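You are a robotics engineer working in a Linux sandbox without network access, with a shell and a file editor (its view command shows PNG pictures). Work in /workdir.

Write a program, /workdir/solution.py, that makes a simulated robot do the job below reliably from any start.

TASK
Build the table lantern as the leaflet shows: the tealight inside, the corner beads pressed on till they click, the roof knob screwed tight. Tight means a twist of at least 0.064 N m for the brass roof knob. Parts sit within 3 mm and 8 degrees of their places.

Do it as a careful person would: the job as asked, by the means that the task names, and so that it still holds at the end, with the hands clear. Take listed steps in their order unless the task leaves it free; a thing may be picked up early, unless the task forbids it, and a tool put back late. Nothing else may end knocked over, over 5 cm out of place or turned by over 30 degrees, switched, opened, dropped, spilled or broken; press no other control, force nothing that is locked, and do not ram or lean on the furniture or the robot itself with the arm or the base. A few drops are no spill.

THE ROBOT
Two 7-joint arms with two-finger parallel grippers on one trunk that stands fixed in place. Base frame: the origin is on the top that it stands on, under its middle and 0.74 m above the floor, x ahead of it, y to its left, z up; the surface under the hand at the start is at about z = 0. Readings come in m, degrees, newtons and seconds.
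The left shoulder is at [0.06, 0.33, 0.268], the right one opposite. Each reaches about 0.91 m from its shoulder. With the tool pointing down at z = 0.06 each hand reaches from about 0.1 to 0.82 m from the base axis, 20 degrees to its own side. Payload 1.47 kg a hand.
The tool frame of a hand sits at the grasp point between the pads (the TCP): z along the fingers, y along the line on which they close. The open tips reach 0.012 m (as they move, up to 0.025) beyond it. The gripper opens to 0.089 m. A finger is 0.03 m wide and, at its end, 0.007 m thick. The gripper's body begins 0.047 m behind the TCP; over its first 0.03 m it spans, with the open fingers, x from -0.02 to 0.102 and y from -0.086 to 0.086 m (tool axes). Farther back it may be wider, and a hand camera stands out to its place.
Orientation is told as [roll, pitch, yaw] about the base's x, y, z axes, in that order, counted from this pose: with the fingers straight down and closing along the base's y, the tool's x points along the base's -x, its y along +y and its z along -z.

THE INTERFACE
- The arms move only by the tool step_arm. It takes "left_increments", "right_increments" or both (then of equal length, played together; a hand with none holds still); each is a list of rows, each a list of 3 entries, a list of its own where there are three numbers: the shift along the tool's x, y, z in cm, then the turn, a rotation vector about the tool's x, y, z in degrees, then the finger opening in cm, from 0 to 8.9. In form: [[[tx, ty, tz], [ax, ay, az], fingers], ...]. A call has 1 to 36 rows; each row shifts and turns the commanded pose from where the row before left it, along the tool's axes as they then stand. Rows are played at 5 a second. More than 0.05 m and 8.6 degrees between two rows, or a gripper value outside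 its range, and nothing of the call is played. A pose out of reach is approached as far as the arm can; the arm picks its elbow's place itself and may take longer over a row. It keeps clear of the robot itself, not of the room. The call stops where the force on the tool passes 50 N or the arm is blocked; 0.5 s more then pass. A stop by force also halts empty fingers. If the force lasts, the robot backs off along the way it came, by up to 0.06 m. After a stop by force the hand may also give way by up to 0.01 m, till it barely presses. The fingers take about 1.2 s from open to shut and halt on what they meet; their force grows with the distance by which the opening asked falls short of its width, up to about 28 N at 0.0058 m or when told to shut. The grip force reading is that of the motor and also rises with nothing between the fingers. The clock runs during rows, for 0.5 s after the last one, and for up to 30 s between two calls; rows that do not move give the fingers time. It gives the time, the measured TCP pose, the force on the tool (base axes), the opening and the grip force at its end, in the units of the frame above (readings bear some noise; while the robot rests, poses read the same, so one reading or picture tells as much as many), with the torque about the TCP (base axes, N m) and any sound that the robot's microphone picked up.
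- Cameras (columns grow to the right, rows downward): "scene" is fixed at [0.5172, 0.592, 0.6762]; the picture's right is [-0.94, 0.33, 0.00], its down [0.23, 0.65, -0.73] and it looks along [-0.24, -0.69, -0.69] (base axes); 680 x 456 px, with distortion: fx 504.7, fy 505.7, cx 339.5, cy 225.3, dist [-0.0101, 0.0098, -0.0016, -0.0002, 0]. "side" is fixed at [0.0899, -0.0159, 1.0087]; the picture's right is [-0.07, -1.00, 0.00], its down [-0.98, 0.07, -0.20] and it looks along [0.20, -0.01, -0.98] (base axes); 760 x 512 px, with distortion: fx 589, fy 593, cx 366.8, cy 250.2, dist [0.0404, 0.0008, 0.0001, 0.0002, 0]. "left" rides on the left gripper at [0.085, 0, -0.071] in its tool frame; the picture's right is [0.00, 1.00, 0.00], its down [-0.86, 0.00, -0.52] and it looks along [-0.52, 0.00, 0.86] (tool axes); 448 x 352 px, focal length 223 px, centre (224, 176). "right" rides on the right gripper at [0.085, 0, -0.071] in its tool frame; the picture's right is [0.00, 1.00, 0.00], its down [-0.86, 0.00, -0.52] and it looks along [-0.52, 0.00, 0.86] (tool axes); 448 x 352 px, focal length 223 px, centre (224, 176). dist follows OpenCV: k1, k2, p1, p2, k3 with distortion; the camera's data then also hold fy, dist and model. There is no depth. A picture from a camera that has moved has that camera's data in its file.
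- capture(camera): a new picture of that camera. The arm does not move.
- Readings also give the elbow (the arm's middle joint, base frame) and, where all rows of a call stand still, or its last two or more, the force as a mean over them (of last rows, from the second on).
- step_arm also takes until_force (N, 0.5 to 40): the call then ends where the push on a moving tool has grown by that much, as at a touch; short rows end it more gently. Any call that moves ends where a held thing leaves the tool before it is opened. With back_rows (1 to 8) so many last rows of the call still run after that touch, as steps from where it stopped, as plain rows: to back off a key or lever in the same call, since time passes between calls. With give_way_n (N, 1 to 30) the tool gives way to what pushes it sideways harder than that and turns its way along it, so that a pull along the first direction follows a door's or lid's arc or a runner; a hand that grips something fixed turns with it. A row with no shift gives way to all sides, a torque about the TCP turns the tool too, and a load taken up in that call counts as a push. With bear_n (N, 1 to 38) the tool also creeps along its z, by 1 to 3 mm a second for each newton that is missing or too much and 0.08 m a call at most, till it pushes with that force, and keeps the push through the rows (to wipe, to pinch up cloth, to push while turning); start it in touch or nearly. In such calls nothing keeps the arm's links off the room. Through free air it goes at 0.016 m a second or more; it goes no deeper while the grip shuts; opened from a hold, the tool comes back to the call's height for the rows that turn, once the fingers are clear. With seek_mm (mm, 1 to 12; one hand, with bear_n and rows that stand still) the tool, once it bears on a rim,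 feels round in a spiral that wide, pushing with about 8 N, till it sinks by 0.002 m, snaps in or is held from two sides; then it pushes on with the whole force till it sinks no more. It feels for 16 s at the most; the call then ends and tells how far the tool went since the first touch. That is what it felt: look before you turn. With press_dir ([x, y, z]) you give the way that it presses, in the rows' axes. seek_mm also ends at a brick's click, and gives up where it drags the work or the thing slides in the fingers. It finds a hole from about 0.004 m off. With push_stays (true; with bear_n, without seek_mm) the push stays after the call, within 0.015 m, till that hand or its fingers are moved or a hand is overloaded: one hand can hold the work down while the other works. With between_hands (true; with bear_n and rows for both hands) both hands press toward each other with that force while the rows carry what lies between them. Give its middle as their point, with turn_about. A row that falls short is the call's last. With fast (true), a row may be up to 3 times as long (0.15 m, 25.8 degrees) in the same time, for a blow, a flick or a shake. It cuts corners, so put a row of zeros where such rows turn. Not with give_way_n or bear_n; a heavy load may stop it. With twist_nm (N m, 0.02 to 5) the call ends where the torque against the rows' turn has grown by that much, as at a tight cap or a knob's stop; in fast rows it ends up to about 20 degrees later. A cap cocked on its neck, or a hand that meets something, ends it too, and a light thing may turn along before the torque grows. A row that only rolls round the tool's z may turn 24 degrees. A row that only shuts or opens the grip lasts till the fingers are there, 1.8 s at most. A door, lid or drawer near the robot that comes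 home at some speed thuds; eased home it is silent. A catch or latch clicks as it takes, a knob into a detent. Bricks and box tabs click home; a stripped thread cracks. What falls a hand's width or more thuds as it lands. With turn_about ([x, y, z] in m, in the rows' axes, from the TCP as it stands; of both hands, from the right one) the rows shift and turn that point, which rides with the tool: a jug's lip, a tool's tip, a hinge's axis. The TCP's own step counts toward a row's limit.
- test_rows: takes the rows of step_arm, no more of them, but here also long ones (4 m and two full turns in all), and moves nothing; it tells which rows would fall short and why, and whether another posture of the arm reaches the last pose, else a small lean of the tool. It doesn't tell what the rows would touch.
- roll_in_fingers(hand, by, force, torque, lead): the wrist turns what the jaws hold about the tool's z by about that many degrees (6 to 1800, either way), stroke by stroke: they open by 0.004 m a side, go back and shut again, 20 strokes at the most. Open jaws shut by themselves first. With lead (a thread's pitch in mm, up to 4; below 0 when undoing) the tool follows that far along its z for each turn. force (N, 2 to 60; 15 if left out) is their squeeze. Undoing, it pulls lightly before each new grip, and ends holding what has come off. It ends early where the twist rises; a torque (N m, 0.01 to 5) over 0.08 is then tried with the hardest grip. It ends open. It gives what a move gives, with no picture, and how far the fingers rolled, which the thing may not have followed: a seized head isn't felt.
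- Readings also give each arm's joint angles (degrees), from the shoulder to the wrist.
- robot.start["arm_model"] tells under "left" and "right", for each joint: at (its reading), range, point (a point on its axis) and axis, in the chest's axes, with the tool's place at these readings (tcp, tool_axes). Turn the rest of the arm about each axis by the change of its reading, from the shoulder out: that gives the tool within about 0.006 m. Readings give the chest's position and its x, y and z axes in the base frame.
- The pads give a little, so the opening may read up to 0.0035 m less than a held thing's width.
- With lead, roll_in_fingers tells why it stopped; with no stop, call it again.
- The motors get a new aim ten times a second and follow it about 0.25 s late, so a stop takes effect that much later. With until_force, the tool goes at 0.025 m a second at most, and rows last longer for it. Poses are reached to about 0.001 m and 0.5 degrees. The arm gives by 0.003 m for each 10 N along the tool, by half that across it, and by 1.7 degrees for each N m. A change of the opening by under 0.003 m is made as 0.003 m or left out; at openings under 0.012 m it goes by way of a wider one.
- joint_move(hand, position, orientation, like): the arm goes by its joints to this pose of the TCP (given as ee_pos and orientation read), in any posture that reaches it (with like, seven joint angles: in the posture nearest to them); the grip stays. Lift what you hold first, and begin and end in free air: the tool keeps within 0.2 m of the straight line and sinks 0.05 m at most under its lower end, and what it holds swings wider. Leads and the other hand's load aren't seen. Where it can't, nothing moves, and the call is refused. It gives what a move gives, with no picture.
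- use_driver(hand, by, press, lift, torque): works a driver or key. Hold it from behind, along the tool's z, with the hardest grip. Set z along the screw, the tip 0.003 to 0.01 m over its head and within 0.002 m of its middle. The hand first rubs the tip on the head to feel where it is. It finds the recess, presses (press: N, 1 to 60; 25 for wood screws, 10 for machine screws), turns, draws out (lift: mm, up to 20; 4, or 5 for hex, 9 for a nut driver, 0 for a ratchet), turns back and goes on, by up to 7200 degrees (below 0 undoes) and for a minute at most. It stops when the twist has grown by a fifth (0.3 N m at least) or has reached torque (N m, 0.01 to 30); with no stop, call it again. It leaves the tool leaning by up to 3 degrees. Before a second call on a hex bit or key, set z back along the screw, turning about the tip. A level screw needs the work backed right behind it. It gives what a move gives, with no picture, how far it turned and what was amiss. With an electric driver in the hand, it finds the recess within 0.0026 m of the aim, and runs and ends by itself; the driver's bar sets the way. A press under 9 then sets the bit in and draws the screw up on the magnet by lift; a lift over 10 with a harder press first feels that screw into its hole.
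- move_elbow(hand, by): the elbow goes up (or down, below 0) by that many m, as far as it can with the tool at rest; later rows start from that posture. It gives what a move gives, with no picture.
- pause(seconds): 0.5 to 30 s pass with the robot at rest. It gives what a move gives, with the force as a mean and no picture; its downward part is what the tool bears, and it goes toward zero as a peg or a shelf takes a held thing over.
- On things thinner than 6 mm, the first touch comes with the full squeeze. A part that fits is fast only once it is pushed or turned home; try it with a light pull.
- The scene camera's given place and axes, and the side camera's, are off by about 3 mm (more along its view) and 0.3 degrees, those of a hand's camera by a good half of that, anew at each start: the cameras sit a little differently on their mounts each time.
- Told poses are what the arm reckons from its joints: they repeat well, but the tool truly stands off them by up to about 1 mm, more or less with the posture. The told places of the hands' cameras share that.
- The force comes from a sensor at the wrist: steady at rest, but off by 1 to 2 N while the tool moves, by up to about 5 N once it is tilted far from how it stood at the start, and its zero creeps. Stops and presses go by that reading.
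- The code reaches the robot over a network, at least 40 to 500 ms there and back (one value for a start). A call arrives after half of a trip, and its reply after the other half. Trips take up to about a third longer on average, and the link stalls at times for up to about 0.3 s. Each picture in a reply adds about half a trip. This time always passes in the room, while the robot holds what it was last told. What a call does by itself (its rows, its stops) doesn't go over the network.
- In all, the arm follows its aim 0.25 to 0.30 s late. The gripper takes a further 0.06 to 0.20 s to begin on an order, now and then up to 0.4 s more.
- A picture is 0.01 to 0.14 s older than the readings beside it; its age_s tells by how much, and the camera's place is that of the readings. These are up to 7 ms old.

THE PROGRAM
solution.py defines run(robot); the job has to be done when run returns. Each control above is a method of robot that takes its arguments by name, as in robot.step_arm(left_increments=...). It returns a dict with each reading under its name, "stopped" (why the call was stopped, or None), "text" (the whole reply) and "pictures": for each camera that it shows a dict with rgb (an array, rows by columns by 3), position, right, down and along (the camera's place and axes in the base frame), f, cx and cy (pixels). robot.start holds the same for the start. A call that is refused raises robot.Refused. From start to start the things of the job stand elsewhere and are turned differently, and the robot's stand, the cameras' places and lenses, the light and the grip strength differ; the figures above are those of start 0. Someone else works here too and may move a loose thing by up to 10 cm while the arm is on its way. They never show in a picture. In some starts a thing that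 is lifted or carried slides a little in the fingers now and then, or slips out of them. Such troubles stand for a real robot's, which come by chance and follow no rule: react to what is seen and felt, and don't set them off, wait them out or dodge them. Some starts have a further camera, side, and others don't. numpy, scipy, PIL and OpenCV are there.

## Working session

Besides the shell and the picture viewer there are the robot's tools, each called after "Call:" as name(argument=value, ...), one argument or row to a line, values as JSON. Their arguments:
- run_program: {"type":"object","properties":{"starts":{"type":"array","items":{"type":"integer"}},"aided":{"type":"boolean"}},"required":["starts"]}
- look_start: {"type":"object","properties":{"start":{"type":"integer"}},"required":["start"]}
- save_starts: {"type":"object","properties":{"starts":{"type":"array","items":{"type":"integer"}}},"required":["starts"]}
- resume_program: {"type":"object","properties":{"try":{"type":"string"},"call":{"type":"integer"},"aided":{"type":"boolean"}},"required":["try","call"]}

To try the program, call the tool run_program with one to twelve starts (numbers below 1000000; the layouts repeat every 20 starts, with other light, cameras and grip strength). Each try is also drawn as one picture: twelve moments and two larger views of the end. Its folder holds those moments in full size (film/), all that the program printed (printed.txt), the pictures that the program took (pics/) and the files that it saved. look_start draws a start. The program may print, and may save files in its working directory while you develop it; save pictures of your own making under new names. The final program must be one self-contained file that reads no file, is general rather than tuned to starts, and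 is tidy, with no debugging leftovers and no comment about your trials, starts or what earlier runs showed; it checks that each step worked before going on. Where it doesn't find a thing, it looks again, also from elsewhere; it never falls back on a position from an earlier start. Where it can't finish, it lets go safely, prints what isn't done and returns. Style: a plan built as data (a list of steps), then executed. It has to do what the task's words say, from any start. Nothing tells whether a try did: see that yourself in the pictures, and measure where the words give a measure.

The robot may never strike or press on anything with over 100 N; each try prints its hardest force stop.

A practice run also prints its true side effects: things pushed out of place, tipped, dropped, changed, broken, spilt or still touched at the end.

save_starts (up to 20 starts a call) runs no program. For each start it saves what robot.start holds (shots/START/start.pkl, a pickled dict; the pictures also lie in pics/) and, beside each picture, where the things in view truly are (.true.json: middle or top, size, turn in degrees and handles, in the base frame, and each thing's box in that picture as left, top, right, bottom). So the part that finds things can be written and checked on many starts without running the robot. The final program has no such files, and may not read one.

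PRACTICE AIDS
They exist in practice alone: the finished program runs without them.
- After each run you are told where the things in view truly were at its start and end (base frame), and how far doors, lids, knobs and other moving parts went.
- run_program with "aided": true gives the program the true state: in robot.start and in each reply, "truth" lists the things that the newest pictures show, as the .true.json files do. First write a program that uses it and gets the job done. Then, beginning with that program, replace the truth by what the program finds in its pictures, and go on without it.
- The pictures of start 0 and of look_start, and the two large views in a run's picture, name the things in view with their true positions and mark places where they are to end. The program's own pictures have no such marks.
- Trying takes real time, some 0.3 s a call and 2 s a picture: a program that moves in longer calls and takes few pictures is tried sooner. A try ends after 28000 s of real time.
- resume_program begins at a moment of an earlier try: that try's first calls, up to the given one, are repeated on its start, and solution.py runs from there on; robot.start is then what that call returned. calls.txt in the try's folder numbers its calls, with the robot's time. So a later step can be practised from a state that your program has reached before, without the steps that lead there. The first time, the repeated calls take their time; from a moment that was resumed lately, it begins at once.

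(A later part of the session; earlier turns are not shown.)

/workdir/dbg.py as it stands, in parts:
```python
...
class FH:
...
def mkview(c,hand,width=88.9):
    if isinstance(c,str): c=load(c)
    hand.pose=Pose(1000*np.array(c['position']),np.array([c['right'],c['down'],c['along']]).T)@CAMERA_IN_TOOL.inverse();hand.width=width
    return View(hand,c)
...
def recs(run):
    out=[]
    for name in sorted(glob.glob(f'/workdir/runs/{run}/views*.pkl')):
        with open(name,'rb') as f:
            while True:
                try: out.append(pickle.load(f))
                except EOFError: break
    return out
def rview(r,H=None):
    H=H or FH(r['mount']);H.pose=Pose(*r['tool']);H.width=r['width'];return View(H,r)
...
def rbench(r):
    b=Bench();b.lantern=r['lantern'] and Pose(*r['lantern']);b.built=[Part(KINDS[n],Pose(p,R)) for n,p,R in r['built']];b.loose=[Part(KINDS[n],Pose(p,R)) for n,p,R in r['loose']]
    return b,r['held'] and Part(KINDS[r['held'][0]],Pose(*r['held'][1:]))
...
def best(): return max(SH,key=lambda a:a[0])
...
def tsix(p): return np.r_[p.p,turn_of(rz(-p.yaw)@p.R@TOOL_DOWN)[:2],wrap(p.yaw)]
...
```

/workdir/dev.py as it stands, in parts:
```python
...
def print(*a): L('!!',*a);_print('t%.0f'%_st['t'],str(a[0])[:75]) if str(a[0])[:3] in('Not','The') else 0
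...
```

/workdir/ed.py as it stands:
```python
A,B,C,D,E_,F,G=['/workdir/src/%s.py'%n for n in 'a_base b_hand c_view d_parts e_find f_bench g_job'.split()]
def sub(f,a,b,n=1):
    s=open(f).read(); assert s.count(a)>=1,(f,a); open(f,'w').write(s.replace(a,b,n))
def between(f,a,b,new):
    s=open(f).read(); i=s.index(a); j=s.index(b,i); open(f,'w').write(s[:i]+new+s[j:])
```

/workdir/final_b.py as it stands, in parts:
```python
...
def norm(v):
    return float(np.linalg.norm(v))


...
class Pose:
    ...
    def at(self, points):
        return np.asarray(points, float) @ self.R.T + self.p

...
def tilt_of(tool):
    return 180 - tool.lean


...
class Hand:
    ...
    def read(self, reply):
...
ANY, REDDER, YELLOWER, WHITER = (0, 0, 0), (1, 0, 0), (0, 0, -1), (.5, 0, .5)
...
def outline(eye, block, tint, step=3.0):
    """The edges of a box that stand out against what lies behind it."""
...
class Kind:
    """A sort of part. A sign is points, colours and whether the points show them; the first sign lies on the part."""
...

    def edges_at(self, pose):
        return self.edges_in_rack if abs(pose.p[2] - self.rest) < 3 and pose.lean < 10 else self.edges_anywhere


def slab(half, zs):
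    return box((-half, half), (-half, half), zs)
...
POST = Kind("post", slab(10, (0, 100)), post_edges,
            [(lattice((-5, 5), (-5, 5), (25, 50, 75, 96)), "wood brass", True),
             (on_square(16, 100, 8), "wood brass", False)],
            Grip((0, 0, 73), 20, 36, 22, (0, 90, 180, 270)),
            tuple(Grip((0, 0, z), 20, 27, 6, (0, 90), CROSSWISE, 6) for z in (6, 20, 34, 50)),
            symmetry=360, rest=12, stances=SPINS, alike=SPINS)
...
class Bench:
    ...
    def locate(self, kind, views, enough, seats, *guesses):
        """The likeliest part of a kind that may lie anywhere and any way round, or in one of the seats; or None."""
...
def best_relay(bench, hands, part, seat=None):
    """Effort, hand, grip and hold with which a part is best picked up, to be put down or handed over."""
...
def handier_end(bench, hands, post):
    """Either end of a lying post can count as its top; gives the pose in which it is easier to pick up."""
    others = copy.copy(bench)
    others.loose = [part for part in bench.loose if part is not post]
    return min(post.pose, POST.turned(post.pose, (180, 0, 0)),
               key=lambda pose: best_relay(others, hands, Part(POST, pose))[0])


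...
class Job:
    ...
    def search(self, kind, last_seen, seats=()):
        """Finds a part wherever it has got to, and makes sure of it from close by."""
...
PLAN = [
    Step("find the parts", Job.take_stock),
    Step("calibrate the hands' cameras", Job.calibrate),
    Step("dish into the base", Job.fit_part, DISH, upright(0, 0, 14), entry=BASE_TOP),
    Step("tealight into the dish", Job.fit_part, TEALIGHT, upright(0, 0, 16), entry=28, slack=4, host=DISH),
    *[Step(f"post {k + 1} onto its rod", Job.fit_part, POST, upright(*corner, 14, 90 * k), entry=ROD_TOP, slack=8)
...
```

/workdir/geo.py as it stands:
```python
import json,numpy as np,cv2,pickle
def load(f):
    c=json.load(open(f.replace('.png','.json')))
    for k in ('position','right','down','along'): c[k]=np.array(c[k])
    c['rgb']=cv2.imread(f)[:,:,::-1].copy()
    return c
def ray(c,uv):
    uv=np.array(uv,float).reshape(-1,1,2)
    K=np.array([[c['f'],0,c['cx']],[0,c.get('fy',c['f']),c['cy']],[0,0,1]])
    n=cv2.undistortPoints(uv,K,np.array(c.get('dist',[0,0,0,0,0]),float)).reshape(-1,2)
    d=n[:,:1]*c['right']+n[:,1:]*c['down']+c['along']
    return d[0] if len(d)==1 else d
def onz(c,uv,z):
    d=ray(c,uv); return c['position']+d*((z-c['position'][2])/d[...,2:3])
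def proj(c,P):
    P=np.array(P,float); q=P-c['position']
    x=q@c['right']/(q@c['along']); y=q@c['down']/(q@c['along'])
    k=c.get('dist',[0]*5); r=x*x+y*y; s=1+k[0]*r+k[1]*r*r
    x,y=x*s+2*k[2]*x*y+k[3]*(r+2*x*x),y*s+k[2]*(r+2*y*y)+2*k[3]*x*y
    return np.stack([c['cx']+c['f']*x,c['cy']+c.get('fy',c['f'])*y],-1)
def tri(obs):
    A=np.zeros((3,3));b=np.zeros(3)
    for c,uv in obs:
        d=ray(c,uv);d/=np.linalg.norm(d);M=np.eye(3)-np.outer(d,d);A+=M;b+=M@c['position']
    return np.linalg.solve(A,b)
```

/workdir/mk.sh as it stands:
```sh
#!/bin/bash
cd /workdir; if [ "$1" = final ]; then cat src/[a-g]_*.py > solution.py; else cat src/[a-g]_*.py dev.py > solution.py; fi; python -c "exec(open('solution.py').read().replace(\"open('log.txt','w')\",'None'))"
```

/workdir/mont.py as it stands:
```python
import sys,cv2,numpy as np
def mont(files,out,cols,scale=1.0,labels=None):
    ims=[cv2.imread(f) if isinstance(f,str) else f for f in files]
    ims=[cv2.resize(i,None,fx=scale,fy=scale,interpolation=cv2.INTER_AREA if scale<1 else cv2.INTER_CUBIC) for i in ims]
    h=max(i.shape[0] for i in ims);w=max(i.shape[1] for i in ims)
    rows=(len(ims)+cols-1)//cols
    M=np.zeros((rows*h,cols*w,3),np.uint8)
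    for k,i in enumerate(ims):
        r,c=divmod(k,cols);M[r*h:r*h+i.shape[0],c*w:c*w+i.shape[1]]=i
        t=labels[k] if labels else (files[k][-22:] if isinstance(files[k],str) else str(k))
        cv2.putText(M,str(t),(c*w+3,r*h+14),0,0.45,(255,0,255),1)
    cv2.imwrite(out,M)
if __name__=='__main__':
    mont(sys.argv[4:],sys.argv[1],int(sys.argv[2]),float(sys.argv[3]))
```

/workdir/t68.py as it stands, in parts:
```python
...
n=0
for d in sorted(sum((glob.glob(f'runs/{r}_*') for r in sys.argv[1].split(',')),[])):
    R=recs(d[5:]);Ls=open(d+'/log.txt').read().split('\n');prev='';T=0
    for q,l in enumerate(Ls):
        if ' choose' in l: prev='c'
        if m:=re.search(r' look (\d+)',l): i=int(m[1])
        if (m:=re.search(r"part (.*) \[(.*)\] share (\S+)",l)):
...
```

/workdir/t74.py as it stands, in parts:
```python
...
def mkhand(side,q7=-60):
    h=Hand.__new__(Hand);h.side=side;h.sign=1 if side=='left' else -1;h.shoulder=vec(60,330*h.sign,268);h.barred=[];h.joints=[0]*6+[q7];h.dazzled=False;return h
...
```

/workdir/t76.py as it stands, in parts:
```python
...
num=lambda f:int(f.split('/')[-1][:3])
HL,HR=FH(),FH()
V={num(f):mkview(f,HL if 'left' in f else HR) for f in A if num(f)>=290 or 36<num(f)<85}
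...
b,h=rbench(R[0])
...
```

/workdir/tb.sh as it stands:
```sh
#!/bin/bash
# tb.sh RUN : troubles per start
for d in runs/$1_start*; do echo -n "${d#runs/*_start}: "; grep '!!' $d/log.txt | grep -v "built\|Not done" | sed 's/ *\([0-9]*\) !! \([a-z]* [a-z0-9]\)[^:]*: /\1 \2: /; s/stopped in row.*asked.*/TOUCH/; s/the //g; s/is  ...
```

View /workdir/v/a.png

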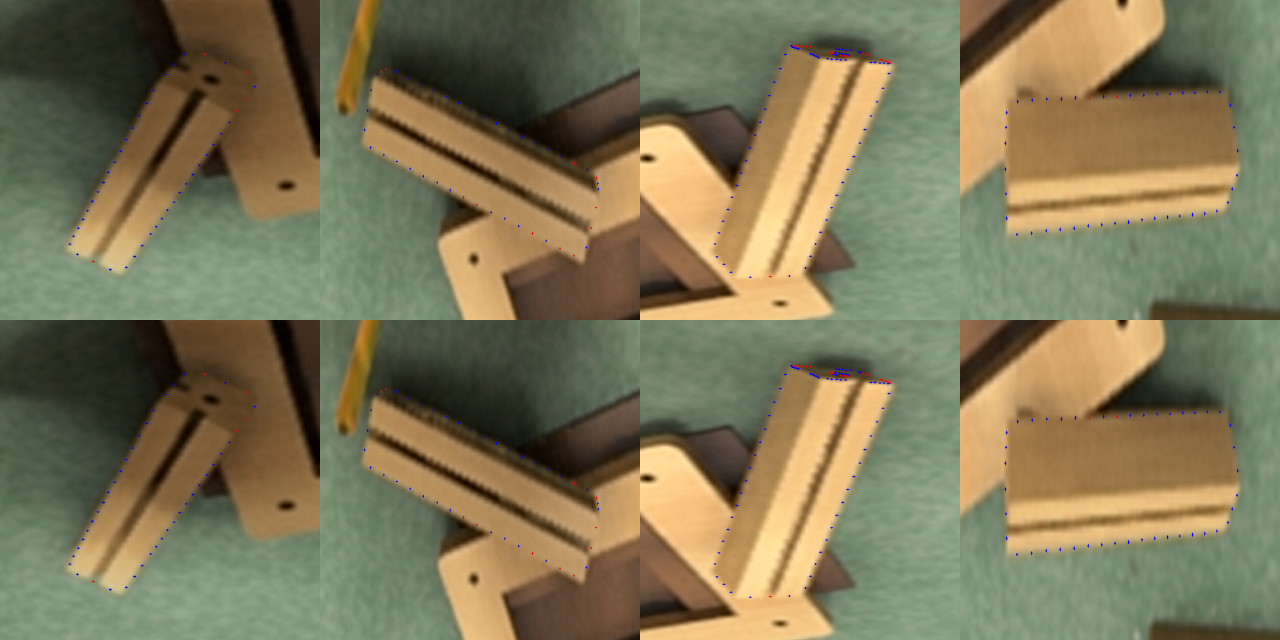

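```bash
cd /workdir; cat > t78.py <<'E'
from dbg import *
import re,sys
old=Kind.edges_at
def new(self,pose): return (lambda eye: outline(eye,self.solid,ANY,4)) if self is POST and pose.lean>45 else old(self,pose)
def show(p): return p and '%s l%.0f'%(p.pose.at(POST.middle).round().astype(int),p.pose.lean)
for d in sorted(sum((glob.glob(f'runs/{r}_*') for r in sys.argv[1].split(',')),[])):
    try: lines=open(d+'/log.txt').read().split('\n')
    except OSError: continue
    last=-1;step='';R=None
    for l in lines:
        if '==' in l: step=l.split('== ')[1]
        m=re.search(r'look (\d+)',l)
        if m: last=int(m[1])
        m=re.search(r'locate (\d+)',l)
        if m and 'post' in step[:12]:
            R=R or recs(d[5:]);n=int(m[1])
            if last>=len(R): continue
            rs=R[last-n+1:last+1];b,_=rbench(rs[-1]);vs=[rview(r) for r in rs];out=[]
            close=rs[-1]['tool'][0][2]<290
            for f in (old,new):
                Kind.edges_at=f;SH.clear();p=b.locate(POST,vs,.5 if close else .35,())
                s=p and max(s for s,q in SH if norm(q.at(POST.middle)-p.pose.at(POST.middle))<2)
                far=max([s for s,q in SH if q.lean>45 and (not p or norm(q.at(POST.middle)-p.pose.at(POST.middle))>40)]+[0])
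                out.append('%s %.2f/%.2f'%(show(p),s or 0,far))
            print(d[5:].replace('_start',':'),l.split()[0],n,'C' if close else 'H',' | '.join(out),flush=True)
E
export OMP_NUM_THREADS=1; (timeout 560 python t78.py 036,038,040,041,042 > o1.txt 2>&1 &) ; timeout 560 python t78.py 043,044,046,048,049,050,051 > o2.txt 2>&1; sleep 20; cat o1.txt o2.txt | cut -c1-110; cat t74.py | head -20
```

```text
036:0 160 2 H [461  53  17] l88 0.93/0.25 | [461  53  18] l89 0.94/0.25
036:0 200 4 C [461  52  11] l90 0.90/0.27 | [461  53  11] l90 0.94/0.25
036:0 291 2 H [421 112  17] l93 1.00/0.52 | [421 112  17] l92 0.99/0.00
036:0 332 4 C [421 112  10] l90 0.98/0.00 | [421 112  10] l90 0.96/0.00
036:0 400 2 H [-32 202  62] l0 0.47/0.41 | [-32 202  62] l0 0.47/0.40
036:0 426 4 C None 0.00/0.32 | None 0.00/0.43
036:0 465 5 H None 0.00/0.45 | None 0.00/0.51
036:0 487 4 C None 0.00/0.27 | None 0.00/0.29
036:0 521 5 H [362 152  62] l0 0.48/0.47 | [362 152  62] l0 0.48/0.35
036:0 544 4 C None 0.00/0.46 | None 0.00/0.49
036:0 580 5 H None 0.00/0.00 | None 0.00/0.00
036:0 606 4 C None 0.00/0.66 | None 0.00/0.76
036:0 661 2 H [433 -29  18] l90 0.97/0.25 | [433 -29  18] l90 0.95/0.29
036:0 702 4 C [434 -29  11] l90 0.84/0.22 | [433 -29  11] l90 0.90/0.21
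036:0 826 2 H [283 104  31] l76 0.74/0.29 | [283 104  32] l71 0.81/0.27
036:0 865 4 C None 0.00/0.47 | [284 107  33] l67 0.62/0.34
036:3 159 2 H [406  98  11] l89 0.81/0.42 | [410  97  26] l85 0.83/0.56
043:109 427 2 H [388 207  62] l0 0.75/0.72 | [388 207  62] l0 0.75/0.74
043:109 457 4 C None 0.00/0.58 | None 0.00/0.68
046:131 436 2 H [350 126  13] l89 0.94/0.48 | [350 126  12] l89 0.95/0.00
046:131 480 4 C [351 127  16] l90 0.73/0.31 | [351 128  18] l90 0.82/0.33
046:135 225 2 H [485 154  28] l90 0.95/0.59 | [485 154  29] l90 0.90/0.48
046:135 264 4 C [487 156  25] l90 0.76/0.46 | [487 157  26] l90 0.75/0.44
049:153 238 2 H [399 102  62] l0 0.96/0.23 | [399 102  62] l0 0.96/0.23
049:153 266 4 C [400 102  62] l0 0.96/0.00 | [400 102  62] l0 0.96/0.00
049:153 408 2 H [331 209  18] l92 0.76/0.00 | [331 209  18] l91 0.92/0.00
049:153 450 4 C [330 208  10] l90 0.84/0.29 | [330 208  10] l90 0.88/0.28
049:160 434 2 H [473   0  20] l91 0.94/0.48 | [473   0  20] l91 0.94/0.52
049:160 480 4 C [472   1  11] l91 0.70/0.36 | [472   1  14] l88 0.62/0.32
050:166 390 2 H [469 -10  51] l0 0.98/0.62 | [469 -10  51] l0 0.98/0.55
050:166 420 4 C [469 -14  60] l3 0.57/0.35 | [469 -14  60] l3 0.57/0.30
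from dbg import *
def mkhand(side,q7=-60):
    h=Hand.__new__(Hand);h.side=side;h.sign=1 if side=='left' else -1;h.shoulder=vec(60,330*h.sign,268);h.barred=[];h.joints=[0]*6+[q7];h.dazzled=False;return h
R=recs('049_start160');r=R[98];b,_=rbench(r)
M={s:[x['mount'] for x in R if x['side']==s][-1] for s in('left','right')}
b.views=[rview(x,FH(M[x['side']])) for x in R[:5]]
part=[p for p in b.loose if p.kind is BEAD][0];H=[mkhand('right'),mkhand('left')]
if __name__=='__main__':
  print(part.pose.p)
  snug = replace(BEAD.grip, opening=25, turns=(0, 6, 12, 18, 24), tilts=(0, 10, -10,1,-1))
  for c,h,g,hold in pick_options(b,H,part,[BEAD.grip,snug])[:12]:
    t=part.pose@hold;print('%.1f'%c,h.side,tsix(t).round(),g.opening)
  for hold in holds(part,BEAD.grip):
    t=part.pose@hold
    if abs(wrap(t.yaw))<5: print(tsix(t).round(),[(round(h.wrist(t)),round(h.margin(t))) for h in H],room_for(t,gripper(32),b.solid(without=part)))
```

```bash
cd /workdir && sleep 120; tail -n +18 o1.txt | cut -c1-110; cat > t79.py <<'E'
from t76 import *
from t74 import mkhand
old=Kind.edges_at
def new(self,pose): return (lambda eye: outline(eye,self.solid,ANY,4)) if self is POST and pose.lean>45 else old(self,pose)
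Kind.edges_at=new
p=b.locate(POST,[V[290],V[294]],.35,());print('first',show(p))
SH.clear();q=b.locate(POST,[V[i] for i in (299,305,310,316)],.5,(),p.pose);print(show(q),best()[0])
b.views=[mkview(f,HL if 'left' in f else HR) for f in A if 0<num(f)<36]
H=[mkhand('left'),mkhand('right')];b.loose.append(q);seat=b.lantern@PLAN[5].seat
q.pose=handier_end(b,H,q);r=best_relay(b,H,q,seat);print(r[0],r[1].side,r[2].tips,tsix(q.pose@r[3]).round(),tilt_of(q.pose@r[3]))
E
python t79.py
```

```text
036:3 200 4 C [407  97  17] l82 0.92/0.29 | [407  97  17] l82 0.87/0.27
036:3 323 2 H [335 152  19] l90 0.97/0.00 | [335 152  19] l90 0.97/0.00
036:3 364 4 C [334 150  15] l90 0.79/0.33 | [334 150  15] l90 0.80/0.40
036:3 488 2 H [233 -76  14] l88 0.95/0.35 | [233 -76  14] l88 0.98/0.36
036:3 530 4 C [232 -77  13] l86 0.69/0.00 | [232 -77  11] l90 0.96/0.00
036:3 650 2 H [ 503 -200   11] l91 0.82/0.44 | [ 503 -198   17] l90 0.91/0.48
036:3 699 4 C [ 506 -199   16] l90 0.57/0.00 | [ 506 -199   16] l90 0.75/0.00
[ 1.04  0.47  1.01  0.   -0.07 -0.05]
[-1.06  0.54 -0.7  -0.01  0.09  0.04]
first (array([272.3, 131.5,  32.4]), 73, array([-0.94,  0.17,  0.29]))
(array([270.6, 134.8,  24.2]), 76, array([-0.96,  0.18,  0.24])) 0.91015625
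54.04012435714257 left (0, 0, 6) [240. 133.  52. -19.   1. 165.] 19.413233372080953
```

```bash
cd /workdir && python - <<'E'
from ed import *
sub(D,'''    def edges_at(self, pose):
''','''    def edges_at(self, pose):
        """The edges to look for at a pose; of a fallen post just the outline, as either end may be its top."""
        if self is POST and pose.lean > 45:
            return lambda eye: outline(eye, self.solid, ANY, 4)
''')
E
python - <<'E'
from dbg import *
import json
for n in (97,100,114,126,130,134,144,148):
    v=mkview(f'runs/052_start182/pics/{n:03d}_right.png',FH());print(n,tsix(v.tool).round())
F=sorted(glob.glob('runs/052_start182/film/*'));print([f.split('/')[-1] for f in F])
ims=[cv2.imread(F[5])]+[cv2.imread(f'runs/052_start182/pics/{n:03d}_right.png') for n in (100,114,126)]
mont([cv2.resize(i,(600,420)) for i in ims],'v/a.png',2,1,['film','100','114','126'])
E
sed -n 80,103p runs/052_start182/calls.txt | tr '\n' ';'; echo; awk '/== dish/{f=1} /== tea/{f=0} f' runs/050_start162/log.txt | cut -c1-150; grep -l "blocked" runs/04[2-9]*/printed.txt runs/05*/printed.txt runs/04[2-9]*/log.txt runs/05*/log.txt
```

```text
97 [ 105. -192.  134.    0.  -30.  -90.]
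100 [ 107. -191.   34.    0.  -30.  -90.]
114 [361. 235.  64.  -0. -30. 120.]
126 [ 361.  239.  129.    0.   -0. -150.]
130 [ 361.  238.  129.    0.   -0. -150.]
134 [ 362.  238.   29.   -0.    0. -150.]
144 [340. 202. 308.  -0.  -0. -58.]
148 [ 341.  200.  308.    0.    0. -178.]
['00_0s.png', '01_29s.png', '02_60s.png', '03_91s.png', '04_119s.png', '05_155s.png', '06_197s.png', '07_250s.png', '08_311s.png', '09_409s.png', '10_509s.png', '11_597s.png']
80 142.6 s step_arm;81 142.7 s capture;82 145.0 s step_arm;83 146.7 s step_arm;84 147.9 s step_arm;85 148.5 s test_rows;86 148.8 s test_rows;87 149.1 s test_rows;88 149.4 s test_rows;89 149.6 s test_rows;90 150.6 s step_arm;91 155.4 s step_arm;92 161.0 s step_arm;93 161.0 s capture;94 162.4 s step_arm;95 164.5 s step_arm;96 165.7 s step_arm;97 168.1 s step_arm;98 168.4 s test_rows;99 168.5 s test_rows;100 169.9 s step_arm;101 173.6 s step_arm;102 179.4 s step_arm;103 179.5 s capture;
  142 == dish into the base
  152     choose ('r', 'dish c[ 108.5 -192.5    7. ] lean 0 z[0. 0. 1.] y[-0.  1.  0.] ', 'tilt 30/30 w45') cpu 0.4
  164   look 13 r [ 112. -189.  135.] yaw -120 tilt 30 q7 -45/10 elb 376 w 61.9
  164     part dish [-4.17 -3.59  0.  ] share 0.80 (first 0.33) 
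  172   look 14 r [ 107. -192.   35.] yaw -120 tilt 30 q7 -22/11 elb 527 w 61.9
  172     part dish [ 0.25 -0.63  0.  ] share 0.85 (first 0.00) 
  193   look 15 r [355. 222.  66.] yaw -30 tilt 30 q7 -84/-88 elb 399 w 43.9
  193     held [-0.05  0.5   0.45 -0.    1.03  0.  ] share 0.79 (first 0.66) 
  198     lower -0.6 off [0.14 0.34] F [-0.5, 0.2, 0.9] () stop
  202     set_down [360. 220.   0.   0.   0.  90.] 
  202     choose ('r', 'dish c[360. 220.   7.] lean 0 z[0. 0. 1.] y[-1.  0.  0.] ', 'tilt 0/0 w45') cpu 0.2
  216   look 16 r [359. 221. 130.] yaw -60 tilt 0 q7 -77/-58 elb 449 w 61.2
  216     part dish [  0.92   1.16 -90.  ] share 0.93 (first 0.23) 
  216     choose ('r', 'dish c[358.8 220.9   7. ] lean 0 z[0. 0. 1.] y[-0.  1.  0.] ', 'tilt 0/0 w45') cpu 0.2
  227   look 17 r [359. 221. 130.] yaw -30 tilt 0 q7 -105/-89 elb 455 w 61.2
  227     part dish [0.25 0.15 0.  ] share 0.95 (first 0.12) 
  234   look 18 r [359. 220.  29.] yaw -30 tilt 0 q7 -108/-89 elb 420 w 61.2
  234     part dish [-0.02 -0.23  0.  ] share 0.82 (first 0.00) 
  253   look 19 r [344.  -7.  70.] yaw -97 tilt 0 q7 -54/-35 elb 539 w 43.9
  253     held [-0.35  0.02  1.45  0.    0.61 -0.  ] share 0.77 (first 0.54) 
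  253     lantern [344.29  -7.29  -1.01  -0.03   0.03  -6.44] share 0.87 (first 0.87)  
  253     host shift [0. 0. 0.] 0.867704280155642
  257     lower -0.7 off [0.36 0.24] F [-0.2, 0.2, 0.1] () stop
  262   look 20 r [344.  -7.  88.] yaw -96 tilt 1 q7 -51/-35 elb 544 w 61.2
  262     seat [1.] 
runs/052_start182/printed.txt
runs/042_start92/log.txt
```

View /workdir/v/a.png

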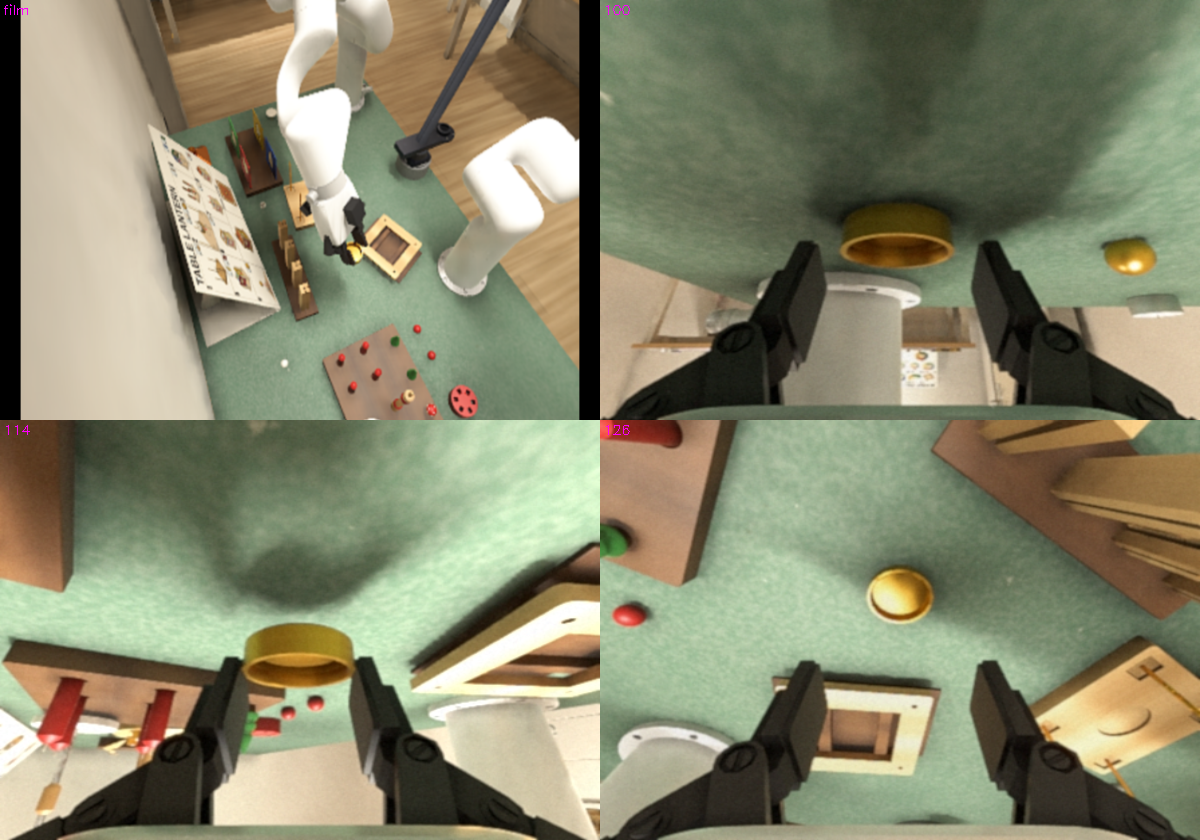

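```bash
cd /workdir && cat mkx.sh; cat x4.py; ls runs | grep "^036\|^039"
```

```text
#!/bin/bash
# mkx.sh 'MODES' 'PHASES' SEED
cd /workdir; cat src/[a-g]_*.py dev.py x4.py > solution.py; echo "MODES,PHASES,SEED=$1,$2,$3" >> solution.py; python -c "exec(open('solution.py').read().replace(\"open('log.txt','w')\",'None'))"

# ======== practice only: let go of parts on the way, to exercise the recovery
class Dropper:
    def __init__(s,robot): s.r=robot;s.start=robot.start;s.Refused=robot.Refused;s.armed=None;s.now=False
    def __getattr__(s,n): return getattr(s.r,n)
    def step_arm(s,**k):
        if not s.now: return s.r.step_arm(**k)
        s.now=False;job=_st['job'];key=job.hand.side+'_increments';rows=k[key]
        n=int(RNG.integers(0,max(1,len(rows)-1)));rows=[list(r) for r in rows[:n+2]]
        for r in rows[n:]: r[2]=min(8.89,(job.held.grip.width+9)/10)
        s.r.step_arm(**{key:rows});r=s.r.step_arm(**{key:[[[0,0,0],[0,0,0],0]]*4})
        L('DROP',job.held.kind.name,s.armed,'row',n,np.round(1000*np.array(r[job.hand.side+'_ee_pos'])));s.armed=None
        return dict(r,stopped='injected')
_move2=Hand.move
def move(self,*way,**k):
    job=_st['job'];rb=self.robot
    if job and job.held and rb.armed and way:
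        d=way[-1].p-self.aim.p
        rb.now=(rb.armed=='lift' and d[2]>30) or (rb.armed=='carry' and norm(d[:2])>50) or (rb.armed=='hover' and d[2]<-3 and norm((way[-1].p-job.bench.lantern.p)[:2])<120 and (RNG.random()<.5 or k.get('shift')))
    return _move2(self,*way,**k)
Hand.move=move
def truth_line(robot,kind):
    T=robot.capture(camera='scene').get('truth') or []
    L('TRUTH',[(x['name'],np.round(1000*np.array(x['centre'])).tolist(),x.get('tilt',0)) for x in T if kind.name.split()[0] in x['name']])
def _run(robot):
    global RNG
    RNG=np.random.default_rng(int(robot.start['pictures']['left']['rgb'].sum())+SEED)
    mode=MODES[int(RNG.integers(len(MODES)))];robot=Dropper(robot);L('MODE',mode);out=[]
    job,failures=Job(robot),(Trouble,robot.Refused)
    for step in PLAN:
        tag=step.name.split()[0];tag='panel' if step.kind and step.kind.motif else tag
        if tag in('find','calibrate','hands') or tag in mode or tag.upper() in mode:
            robot.armed=RNG.choice(PHASES) if tag.upper() in mode else None
            t0=_st['t']
            try: ok=attempt(job,step,failures)
            except Exception:
                import traceback;L('!! CRASH',traceback.format_exc());ok=False
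            if tag.upper() in mode or not ok: L('RESULT',step.name,'OK' if ok else 'FAILED','%.0f s'%(_st['t']-t0));out.append(tag[:2]+'+-'[not ok])
            robot.armed=None
            if not ok:
                attempt(job,replace(step,name='let go',action=Job.leave_off),failures)
                if tag in('find','frame','roof'): break
    _print(' '.join(out))
036_start0
036_start3
039_start0
039_start1
039_start2
039_start3
039_start4
039_start5
039_start6
039_start7
039_start8
039_start9
```

```bash
cd /workdir && ./mkx.sh "[['POST']]" "['carry','carry','lift']" 5
```

```text
(no output)
```

Call:
run_program(
  starts=[0,1,2,5,6,9],
)

```text
start 0: the program ran to its end; ended at 1195 s after 727 calls; force stops 0; side effects: none; picture: runs/053_start0/film.png
truly, at the start (base frame, m): lantern base middle [0.319, 0.032, 0.066], turned -86.0 degrees; brass tealight dish middle [0.204, -0.095, 0.007], turned -164.0 degrees; tealight middle [0.352, -0.096, 0.009], turned 9.0 degrees; grooved post middle [0.478, 0.272, 0.062], turned 95.0 degrees; grooved post middle [0.483, 0.219, 0.062], turned -175.0 degrees; grooved post middle [0.487, 0.165, 0.062], turned 95.0 degrees; grooved post middle [0.492, 0.111, 0.062], turned -175.0 degrees; red window panel middle [0.494, -0.157, 0.052], turned -90.0 degrees; yellow window panel middle [0.414, -0.273, 0.052], turned -90.0 degrees; green window panel middle [0.494, -0.273, 0.052], turned -90.0 degrees; blue window panel middle [0.414, -0.157, 0.052], turned -90.0 degrees; square frame middle [0.31, 0.222, 0.019], turned -84.0 degrees; copper roof middle [0.226, -0.233, 0.029], turned 30.0 degrees; white corner bead middle [0.499, 0.033, 0.008], turned 75.0 degrees; white corner bead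 middle [0.447, -0.049, 0.008], turned -39.0 degrees; white corner bead middle [0.189, 0.039, 0.008], turned 111.0 degrees
truly, at the end (base frame, m): lantern base middle [0.319, 0.031, 0.066], turned -86.0 degrees; brass tealight dish middle [0.204, -0.095, 0.007], turned -164.0 degrees; tealight middle [0.352, -0.097, 0.009], turned 9.0 degrees; grooved post middle [0.265, 0.077, 0.064], turned -86.0 degrees; grooved post middle [0.365, 0.085, 0.064], turned -175.0 degrees; grooved post middle [0.534, 0.137, 0.01], turned 11.0 degrees; grooved post middle [0.273, -0.022, 0.064], turned 4.0 degrees; red window panel middle [0.494, -0.157, 0.052], turned -90.0 degrees; yellow window panel middle [0.414, -0.273, 0.052], turned -90.0 degrees; green window panel middle [0.494, -0.273, 0.052], turned -90.0 degrees; blue window panel middle [0.414, -0.157, 0.052], turned -90.0 degrees; square frame middle [0.31, 0.223, 0.019], turned -84.0 degrees; copper roof middle [0.226, -0.233, 0.029], turned 30.0 degrees; white corner bead middle [0.499, 0.033, 0.008], turned 75.0 degrees; white corner bead middle [0.447, -0.049, 0.008], turned -39.0 degrees; white corner bead middle [0.189, 0.039, 0.008], turned 111.0 degrees
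po+ po+ po+ po-

start 1: the program ran to its end; ended at 785 s after 416 calls; force stops 0; side effects: none; picture: runs/053_start1/film.png
truly, at the start (base frame, m): lantern base middle [0.331, 0.036, 0.066], turned -100.0 degrees; brass tealight dish middle [0.316, -0.155, 0.007], turned 72.0 degrees; tealight middle [0.089, -0.012, 0.009], turned 70.0 degrees; grooved post middle [0.475, 0.262, 0.062], turned 89.0 degrees; grooved post middle [0.474, 0.208, 0.062], turned 179.0 degrees; grooved post middle [0.473, 0.154, 0.062], turned 89.0 degrees; grooved post middle [0.473, 0.1, 0.062], turned 179.0 degrees; red window panel middle [0.494, -0.157, 0.052], turned -90.0 degrees; yellow window panel middle [0.414, -0.273, 0.052], turned -90.0 degrees; green window panel middle [0.494, -0.273, 0.052], turned -90.0 degrees; blue window panel middle [0.414, -0.157, 0.052], turned -90.0 degrees; square frame middle [0.296, 0.237, 0.019], turned -83.0 degrees; copper roof middle [0.255, -0.255, 0.029], turned 9.0 degrees; white corner bead middle [0.403, 0.203, 0.008], turned 38.0 degrees; white corner bead middle [0.272, -0.074, 0.008], turned -171.0 degrees; white corner bead middle [0.346, -0.097, 0.008], turned 172.0 degrees
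truly, at the end (base frame, m): lantern base middle [0.33, 0.035, 0.066], turned -101.0 degrees; brass tealight dish middle [0.316, -0.155, 0.007], turned 72.0 degrees; tealight middle [0.089, -0.012, 0.009], turned 70.0 degrees; grooved post middle [0.388, 0.075, 0.064], turned 169.0 degrees; grooved post middle [0.29, 0.094, 0.064], turned -11.0 degrees; grooved post middle [0.271, -0.004, 0.064], turned -10.0 degrees; grooved post middle [0.441, -0.133, 0.028], turned 28.0 degrees; red window panel middle [0.494, -0.157, 0.052], turned -90.0 degrees; yellow window panel middle [0.414, -0.273, 0.052], turned -90.0 degrees; green window panel middle [0.494, -0.273, 0.052], turned -90.0 degrees; blue window panel middle [0.414, -0.157, 0.052], turned -90.0 degrees; square frame middle [0.296, 0.237, 0.019], turned -83.0 degrees; copper roof middle [0.255, -0.255, 0.029], turned 9.0 degrees; white corner bead middle [0.403, 0.203, 0.008], turned 38.0 degrees; white corner bead middle [0.272, -0.074, 0.008], turned -171.0 degrees; white corner bead middle [0.346, -0.097, 0.008], turned 172.0 degrees
po+ po+ po+ po-

start 2: the program ran to its end; ended at 812 s after 430 calls; force stops 0; side effects: none; picture: runs/053_start2/film.png
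truly, at the start (base frame, m): lantern base middle [0.344, -0.007, 0.066], turned -6.0 degrees; brass tealight dish middle [0.105, -0.195, 0.007], turned 109.0 degrees; tealight middle [0.337, -0.367, 0.009], turned -35.0 degrees; grooved post middle [0.479, 0.246, 0.062], turned 86.0 degrees; grooved post middle [0.475, 0.192, 0.062], turned 176.0 degrees; grooved post middle [0.472, 0.138, 0.062], turned 86.0 degrees; grooved post middle [0.468, 0.084, 0.062], turned 176.0 degrees; red window panel middle [0.494, -0.157, 0.052], turned -90.0 degrees; yellow window panel middle [0.414, -0.273, 0.052], turned -90.0 degrees; green window panel middle [0.494, -0.273, 0.052], turned -90.0 degrees; blue window panel middle [0.414, -0.157, 0.052], turned -90.0 degrees; square frame middle [0.207, 0.2, 0.019], turned -67.0 degrees; copper roof middle [0.629, -0.289, 0.029], turned -92.0 degrees; white corner bead middle [0.569, 0.34, 0.008], turned -61.0 degrees; white corner bead middle [0.481, -0.056, 0.008], turned -101.0 degrees; white corner bead middle [0.242, -0.131, 0.008], turned -113.0 degrees
truly, at the end (base frame, m): lantern base middle [0.345, -0.006, 0.066], turned -5.0 degrees; brass tealight dish middle [0.105, -0.195, 0.007], turned 109.0 degrees; tealight middle [0.337, -0.367, 0.009], turned -35.0 degrees; grooved post middle [0.399, 0.04, 0.064], turned -96.0 degrees; grooved post middle [0.291, -0.051, 0.064], turned -5.0 degrees; grooved post middle [0.299, 0.048, 0.064], turned -95.0 degrees; grooved post middle [0.396, -0.009, 0.028], turned 98.0 degrees; red window panel middle [0.494, -0.157, 0.052], turned -90.0 degrees; yellow window panel middle [0.414, -0.273, 0.052], turned -90.0 degrees; green window panel middle [0.494, -0.273, 0.052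], turned -90.0 degrees; blue window panel middle [0.414, -0.157, 0.052], turned -90.0 degrees; square frame middle [0.207, 0.2, 0.019], turned -67.0 degrees; copper roof middle [0.629, -0.289, 0.029], turned -92.0 degrees; white corner bead middle [0.569, 0.34, 0.008], turned -61.0 degrees; white corner bead middle [0.481, -0.056, 0.008], turned -101.0 degrees; white corner bead middle [0.242, -0.131, 0.008], turned -113.0 degrees
po+ po+ po+ po-

start 5: the program ran to its end; ended at 1285 s after 684 calls; force stops 0; side effects: none; picture: runs/053_start5/film.png
truly, at the start (base frame, m): lantern base middle [0.359, 0.003, 0.066], turned -77.0 degrees; brass tealight dish middle [0.184, -0.058, 0.007], turned 141.0 degrees; tealight middle [0.481, 0.035, 0.009], turned -103.0 degrees; grooved post middle [0.463, 0.299, 0.062], turned 94.0 degrees; grooved post middle [0.467, 0.245, 0.062], turned -176.0 degrees; grooved post middle [0.471, 0.191, 0.062], turned 94.0 degrees; grooved post middle [0.474, 0.137, 0.062], turned -176.0 degrees; red window panel middle [0.474, -0.182, 0.052], turned -86.0 degrees; yellow window panel middle [0.403, -0.303, 0.052], turned -86.0 degrees; green window panel middle [0.483, -0.297, 0.052], turned -86.0 degrees; blue window panel middle [0.394, -0.188, 0.052], turned -86.0 degrees; square frame middle [0.33, 0.223, 0.019], turned -77.0 degrees; copper roof middle [0.221, -0.333, 0.029], turned -120.0 degrees; white corner bead middle [0.308, 0.34, 0.008], turned 159.0 degrees; white corner bead middle [0.496, -0.032, 0.008], turned -86.0 degrees; white corner bead middle [0.173, 0.186, 0.008], turned -51.0 degrees
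truly, at the end (base frame, m): lantern base middle [0.307, -0.04, 0.066], turned -100.0 degrees; brass tealight dish middle [0.184, -0.058, 0.007], turned 141.0 degrees; tealight middle [0.481, 0.035, 0.009], turned -103.0 degrees; grooved post middle [0.348, -0.098, 0.064], turned 81.0 degrees; grooved post middle [0.249, -0.081, 0.064], turned -8.0 degrees; grooved post middle [0.266, 0.017, 0.064], turned -100.0 degrees; grooved post middle [0.365, 0.001, 0.064], turned 170.0 degrees; red window panel middle [0.474, -0.182, 0.052], turned -86.0 degrees; yellow window panel middle [0.403, -0.303, 0.052], turned -86.0 degrees; green window panel middle [0.483, -0.297, 0.052], turned -86.0 degrees; blue window panel middle [0.394, -0.188, 0.052], turned -86.0 degrees; square frame middle [0.33, 0.223, 0.019], turned -77.0 degrees; copper roof middle [0.221, -0.333, 0.029], turned -120.0 degrees; white corner bead middle [0.308, 0.34, 0.008], turned 159.0 degrees; white corner bead middle [0.496, -0.032, 0.008], turned -86.0 degrees; white corner bead middle [0.173, 0.186, 0.008], turned -51.0 degrees
po+ po+ po+ po+

start 6: the program ran to its end; ended at 1120 s after 597 calls; force stops 0; side effects: none; picture: runs/053_start6/film.png
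truly, at the start (base frame, m): lantern base middle [0.347, 0.01, 0.066], turned -90.0 degrees; brass tealight dish middle [0.289, -0.122, 0.007], turned 71.0 degrees; tealight middle [0.499, 0.001, 0.009], turned -69.0 degrees; grooved post middle [0.476, 0.275, 0.062], turned 89.0 degrees; grooved post middle [0.475, 0.221, 0.062], turned 179.0 degrees; grooved post middle [0.475, 0.167, 0.062], turned 89.0 degrees; grooved post middle [0.474, 0.113, 0.062], turned 179.0 degrees; red window panel middle [0.494, -0.157, 0.052], turned -90.0 degrees; yellow window panel middle [0.414, -0.273, 0.052], turned -90.0 degrees; green window panel middle [0.494, -0.273, 0.052], turned -90.0 degrees; blue window panel middle [0.414, -0.157, 0.052], turned -90.0 degrees; square frame middle [0.194, 0.196, 0.019], turned -123.0 degrees; copper roof middle [0.222, -0.327, 0.029], turned -44.0 degrees; white corner bead middle [0.367, -0.119, 0.008], turned 101.0 degrees; white corner bead middle [0.447, -0.061, 0.008], turned 6.0 degrees; white corner bead middle [0.147, -0.053, 0.008], turned -157.0 degrees
truly, at the end (base frame, m): lantern base middle [0.347, 0.009, 0.066], turned -90.0 degrees; brass tealight dish middle [0.289, -0.122, 0.007], turned 71.0 degrees; tealight middle [0.474, -0.016, 0.009], turned -65.0 degrees; grooved post middle [0.397, 0.059, 0.064], turned -180.0 degrees; grooved post middle [0.297, 0.06, 0.064], turned -91.0 degrees; grooved post middle [0.297, -0.04, 0.064], turned -1.0 degrees; grooved post middle [0.397, -0.041, 0.064], turned -180.0 degrees; red window panel middle [0.494, -0.157, 0.052], turned -90.0 degrees; yellow window panel middle [0.414, -0.273, 0.052], turned -90.0 degrees; green window panel middle [0.494, -0.273, 0.052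], turned -90.0 degrees; blue window panel middle [0.414, -0.157, 0.052], turned -90.0 degrees; square frame middle [0.194, 0.196, 0.019], turned -123.0 degrees; copper roof middle [0.222, -0.327, 0.029], turned -44.0 degrees; white corner bead middle [0.367, -0.119, 0.008], turned 101.0 degrees; white corner bead middle [0.447, -0.061, 0.008], turned 6.0 degrees; white corner bead middle [0.147, -0.053, 0.008], turned -157.0 degrees
po+ po+ po+ po+

start 9: the program ran to its end; ended at 749 s after 447 calls; force stops 0; side effects: none; picture: runs/053_start9/film.png
truly, at the start (base frame, m): lantern base middle [0.232, -0.019, 0.066], turned 80.0 degrees; brass tealight dish middle [0.183, -0.314, 0.007], turned -14.0 degrees; tealight middle [0.091, -0.157, 0.009], turned 148.0 degrees; grooved post middle [0.384, 0.232, 0.062], turned 96.0 degrees; grooved post middle [0.39, 0.178, 0.062], turned -174.0 degrees; grooved post middle [0.395, 0.125, 0.062], turned 96.0 degrees; grooved post middle [0.401, 0.071, 0.062], turned -174.0 degrees; red window panel middle [0.45, -0.232, 0.052], turned -91.0 degrees; yellow window panel middle [0.367, -0.346, 0.052], turned -91.0 degrees; green window panel middle [0.447, -0.348, 0.052], turned -91.0 degrees; blue window panel middle [0.37, -0.23, 0.052], turned -91.0 degrees; square frame middle [0.206, 0.178, 0.019], turned -60.0 degrees; copper roof middle [0.247, -0.43, 0.029], turned 56.0 degrees; white corner bead middle [0.247, -0.144, 0.008], turned -67.0 degrees; white corner bead middle [0.551, -0.318, 0.008], turned 173.0 degrees; white corner bead middle [0.28, -0.199, 0.008], turned -102.0 degrees
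truly, at the end (base frame, m): lantern base middle [0.233, -0.018, 0.066], turned 80.0 degrees; brass tealight dish middle [0.183, -0.314, 0.007], turned -14.0 degrees; tealight middle [0.091, -0.157, 0.009], turned 148.0 degrees; grooved post middle [0.273, -0.076, 0.064], turned 80.0 degrees; grooved post middle [0.176, -0.058, 0.064], turned -10.0 degrees; grooved post middle [0.291, 0.023, 0.064], turned 170.0 degrees; grooved post middle [0.264, 0.033, 0.028], turned 146.0 degrees; red window panel middle [0.45, -0.232, 0.052], turned -91.0 degrees; yellow window panel middle [0.367, -0.346, 0.052], turned -91.0 degrees; green window panel middle [0.447, -0.348, 0.052], turned -91.0 degrees; blue window panel middle [0.37, -0.23, 0.052], turned -91.0 degrees; square frame middle [0.206, 0.178, 0.019], turned -60.0 degrees; copper roof middle [0.247, -0.43, 0.029], turned 56.0 degrees; white corner bead middle [0.247, -0.144, 0.008], turned -67.0 degrees; white corner bead middle [0.551, -0.318, 0.008], turned 173.0 degrees; white corner bead middle [0.28, -0.199, 0.008], turned -102.0 degrees
po+ po- po+ po+
```

```bash
cd /workdir && ./mk.sh final; ./tb.sh 053 14 | cut -c1-420; for s in 0 1 2 9; do echo "-- $s"; grep -B40 "RESULT.*FAILED" runs/053_start$s/log.txt | grep "locate\|choose\|!!\|room" | tail -6 | cut -c1-150; done
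```

```text
0: 144 post 1: post SLIP;254 post 2: post SLIP;413 post 3: post SLIP;644 post 3: post gone;840 post 3: post gone;1000 post 4: post SLIP;1073 post 4: post gone;1140 post 4: post is out of reach;1185 post 4: moving lantern does not bring it with;
1: 163 post 1: post SLIP;306 post 2: post SLIP;519 post 3: post SLIP;667 post 4: post SLIP;726 post 4: post is out of reach;769 post 4: moving lantern does not bring it withi;
2: 168 post 1: post SLIP;352 post 2: post SLIP;492 post 3: post SLIP;628 post 4: post gone;798 post 4: post is nowhere to be seen;
5: 149 post 1: post SLIP;335 post 2: post SLIP;464 post 3: post SLIP;539 post 3: post SLIP;623 post 3: post gone;756 post 3: post gone;782 post 3: post gone;992 post 4: post SLIP;1049 post 4: post is out of reach;1125 post 4: base gone;1140 post 4: post is out of reach;
6: 148 post 1: post SLIP;315 post 2: post SLIP;443 post 3: post SLIP;562 post 4: post SLIP;651 post 4: TOUCH;709 post 4: post gone;730 post 4: post gone;833 post 4: arm fell short;868 post 4: post gone;966 post 4: post gone;
9: 143 post 1: post SLIP;274 post 2: post SLIP;421 post 2: post is nowhere to be seen;467 post 3: post SLIP;605 post 4: post SLIP;
-- 0
 1098     locate 2 post c[534.4 136.6  16.6] lean 94 z[ 0.19 -0.98 -0.06] y[ 0.01 -0.06  1.  ]  share 0.95 (first 0.00) cpu 2.2
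 1140     locate 4 post c[533.1 136.   13.3] lean 90 z[-0.19  0.98  0.  ] y[ 0.95  0.18 -0.24]  share 0.82 (first 0.49) cpu 3.6
 1140     choose FAIL cpu 0.2
 1140 !! post 4 onto its rod: the post is out of reach
 1185     room [319.06  31.71   0.27  -0.04  -0.01   4.14] -> [319.06  31.71   0.27  -0.04  -0.01   4.14] FAIL
 1185 !! post 4 onto its rod: moving the lantern does not bring it within reach
-- 1
  682     locate 2 post c[ 439.5 -133.8   27.9] lean 88 z[ 0.47 -0.88  0.04] y[-0.1  -0.09 -0.99]  share 0.97 (first 0.00) cpu 2.5
  726     locate 4 post c[ 440.5 -133.1   28.8] lean 90 z[ 0.46 -0.89  0.01] y[-0.    0.01  1.  ]  share 0.82 (first 0.81) cpu 3.4
  726     choose FAIL cpu 0.2
  726 !! post 4 onto its rod: the post is out of reach
  769     room [330.07  34.57  -0.4   -0.06  -0.09 -10.34] -> [330.07  34.57  -0.4   -0.06  -0.09 -10.34] FAIL
  769 !! post 4 onto its rod: moving the lantern does not bring it within reach
-- 2
  646     locate 2 None share 0.66 (first 0.33) cpu 1.9
  683     locate 5 None share 0.50 (first 0.00) cpu 3.7
  722     locate 5 post c[396.2  -5.4  55.5] lean 65 z[-0.9  -0.03  0.43] y[0.4  0.27 0.87]  share 0.60 (first 0.51) cpu 4.6
  758     locate 4 None share 0.43 (first 0.19) cpu 3.9
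  798     locate 5 None share 0.60 (first 0.13) cpu 3.6
  798 !! post 4 onto its rod: the post is nowhere to be seen
-- 9
  287     locate 2 None share 0.46 (first 0.24) cpu 1.6
  320     locate 5 post c[ 392.  -659.2   61.8] lean 0 z[0. 0. 1.] y[-1.    0.02  0.  ]  share 0.62 (first 0.26) cpu 4.0
  347     locate 4 None share 0.49 (first 0.29) cpu 4.1
  385     locate 5 None share 0.61 (first 0.39) cpu 4.3
  421     locate 5 None share 0.62 (first 0.33) cpu 3.7
  421 !! post 2 onto its rod: the post is nowhere to be seen
```

```bash
cd /workdir && for s in 0 5 6; do echo "-- $s"; grep -B6 "post is not where" runs/053_start$s/log.txt | grep "part post\|choose\|!!\|held\|seat\|lower" | sed 's/ y\[[^]]*\]//; s/ onto its rod: the post is not where it was/ GONE/; s/(first.*)//' | cut -c1-130; done
```

```text
-- 0
  623     choose ('r', 'post c[352.3  -3.8  45.6] lean 85 z[0.12 0.99 0.08] ', 'tilt 42/120 w20') cpu 1.3
  636     part post [0.75 0.43 0.1 ] share 0.50  
  642     part post [-0.26 -0.06 -0.01] share 0.45  
  644 !! post 3 GONE
  828     choose ('r', 'post c[356.5  11.3  47.3] lean 92 z[ 0.1  -0.99 -0.03] ', 'tilt 7/90 w20') cpu 0.5
  840     part post [0. 0. 0.] share 0.39  FAIL
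  840 !! post 3 GONE
 1052     choose ('l', 'post c[518.9 120.6  25.5] lean 90 z[ 0.53 -0.85 -0.  ] ', 'tilt 24/90 w20') cpu 1.1
 1065     part post [ 0.01 -0.13  0.07] share 0.91  
 1071     part post [0. 0. 0.] share 0.27  
 1073 !! post 4 GONE
-- 5
  620     part post [-0.95 -0.1   0.  ] share 0.78  
  623 !! post 3 GONE
  735     part post [ 0.77 -0.03  0.05] share 0.64  
  740     part post [ 0.52  0.21 -0.  ] share 0.59  
  756 !! post 3 GONE
  770     part post [0. 0. 0.] share 0.40  FAIL
  782 !! post 3 GONE
-- 6
  697     part post [0. 0. 0.] share 0.33  FAIL
  709 !! post 4 GONE
  717     part post [0. 0. 0.] share 0.35  FAIL
  730 !! post 4 GONE
  866     part post [0. 0. 0.] share 0.36  
  868 !! post 4 GONE
  938     choose ('r', 'post c[ 287.2 -214.2   15.3] lean 90 z[ 0.52 -0.85  0.  ] ', 'tilt 38/120 w20') cpu 0.5
  957     part post [0.42 1.33 0.03] share 0.77  
  963     part post [ 0.34  1.52 -0.03] share 0.50  
  966 !! post 4 GONE
```

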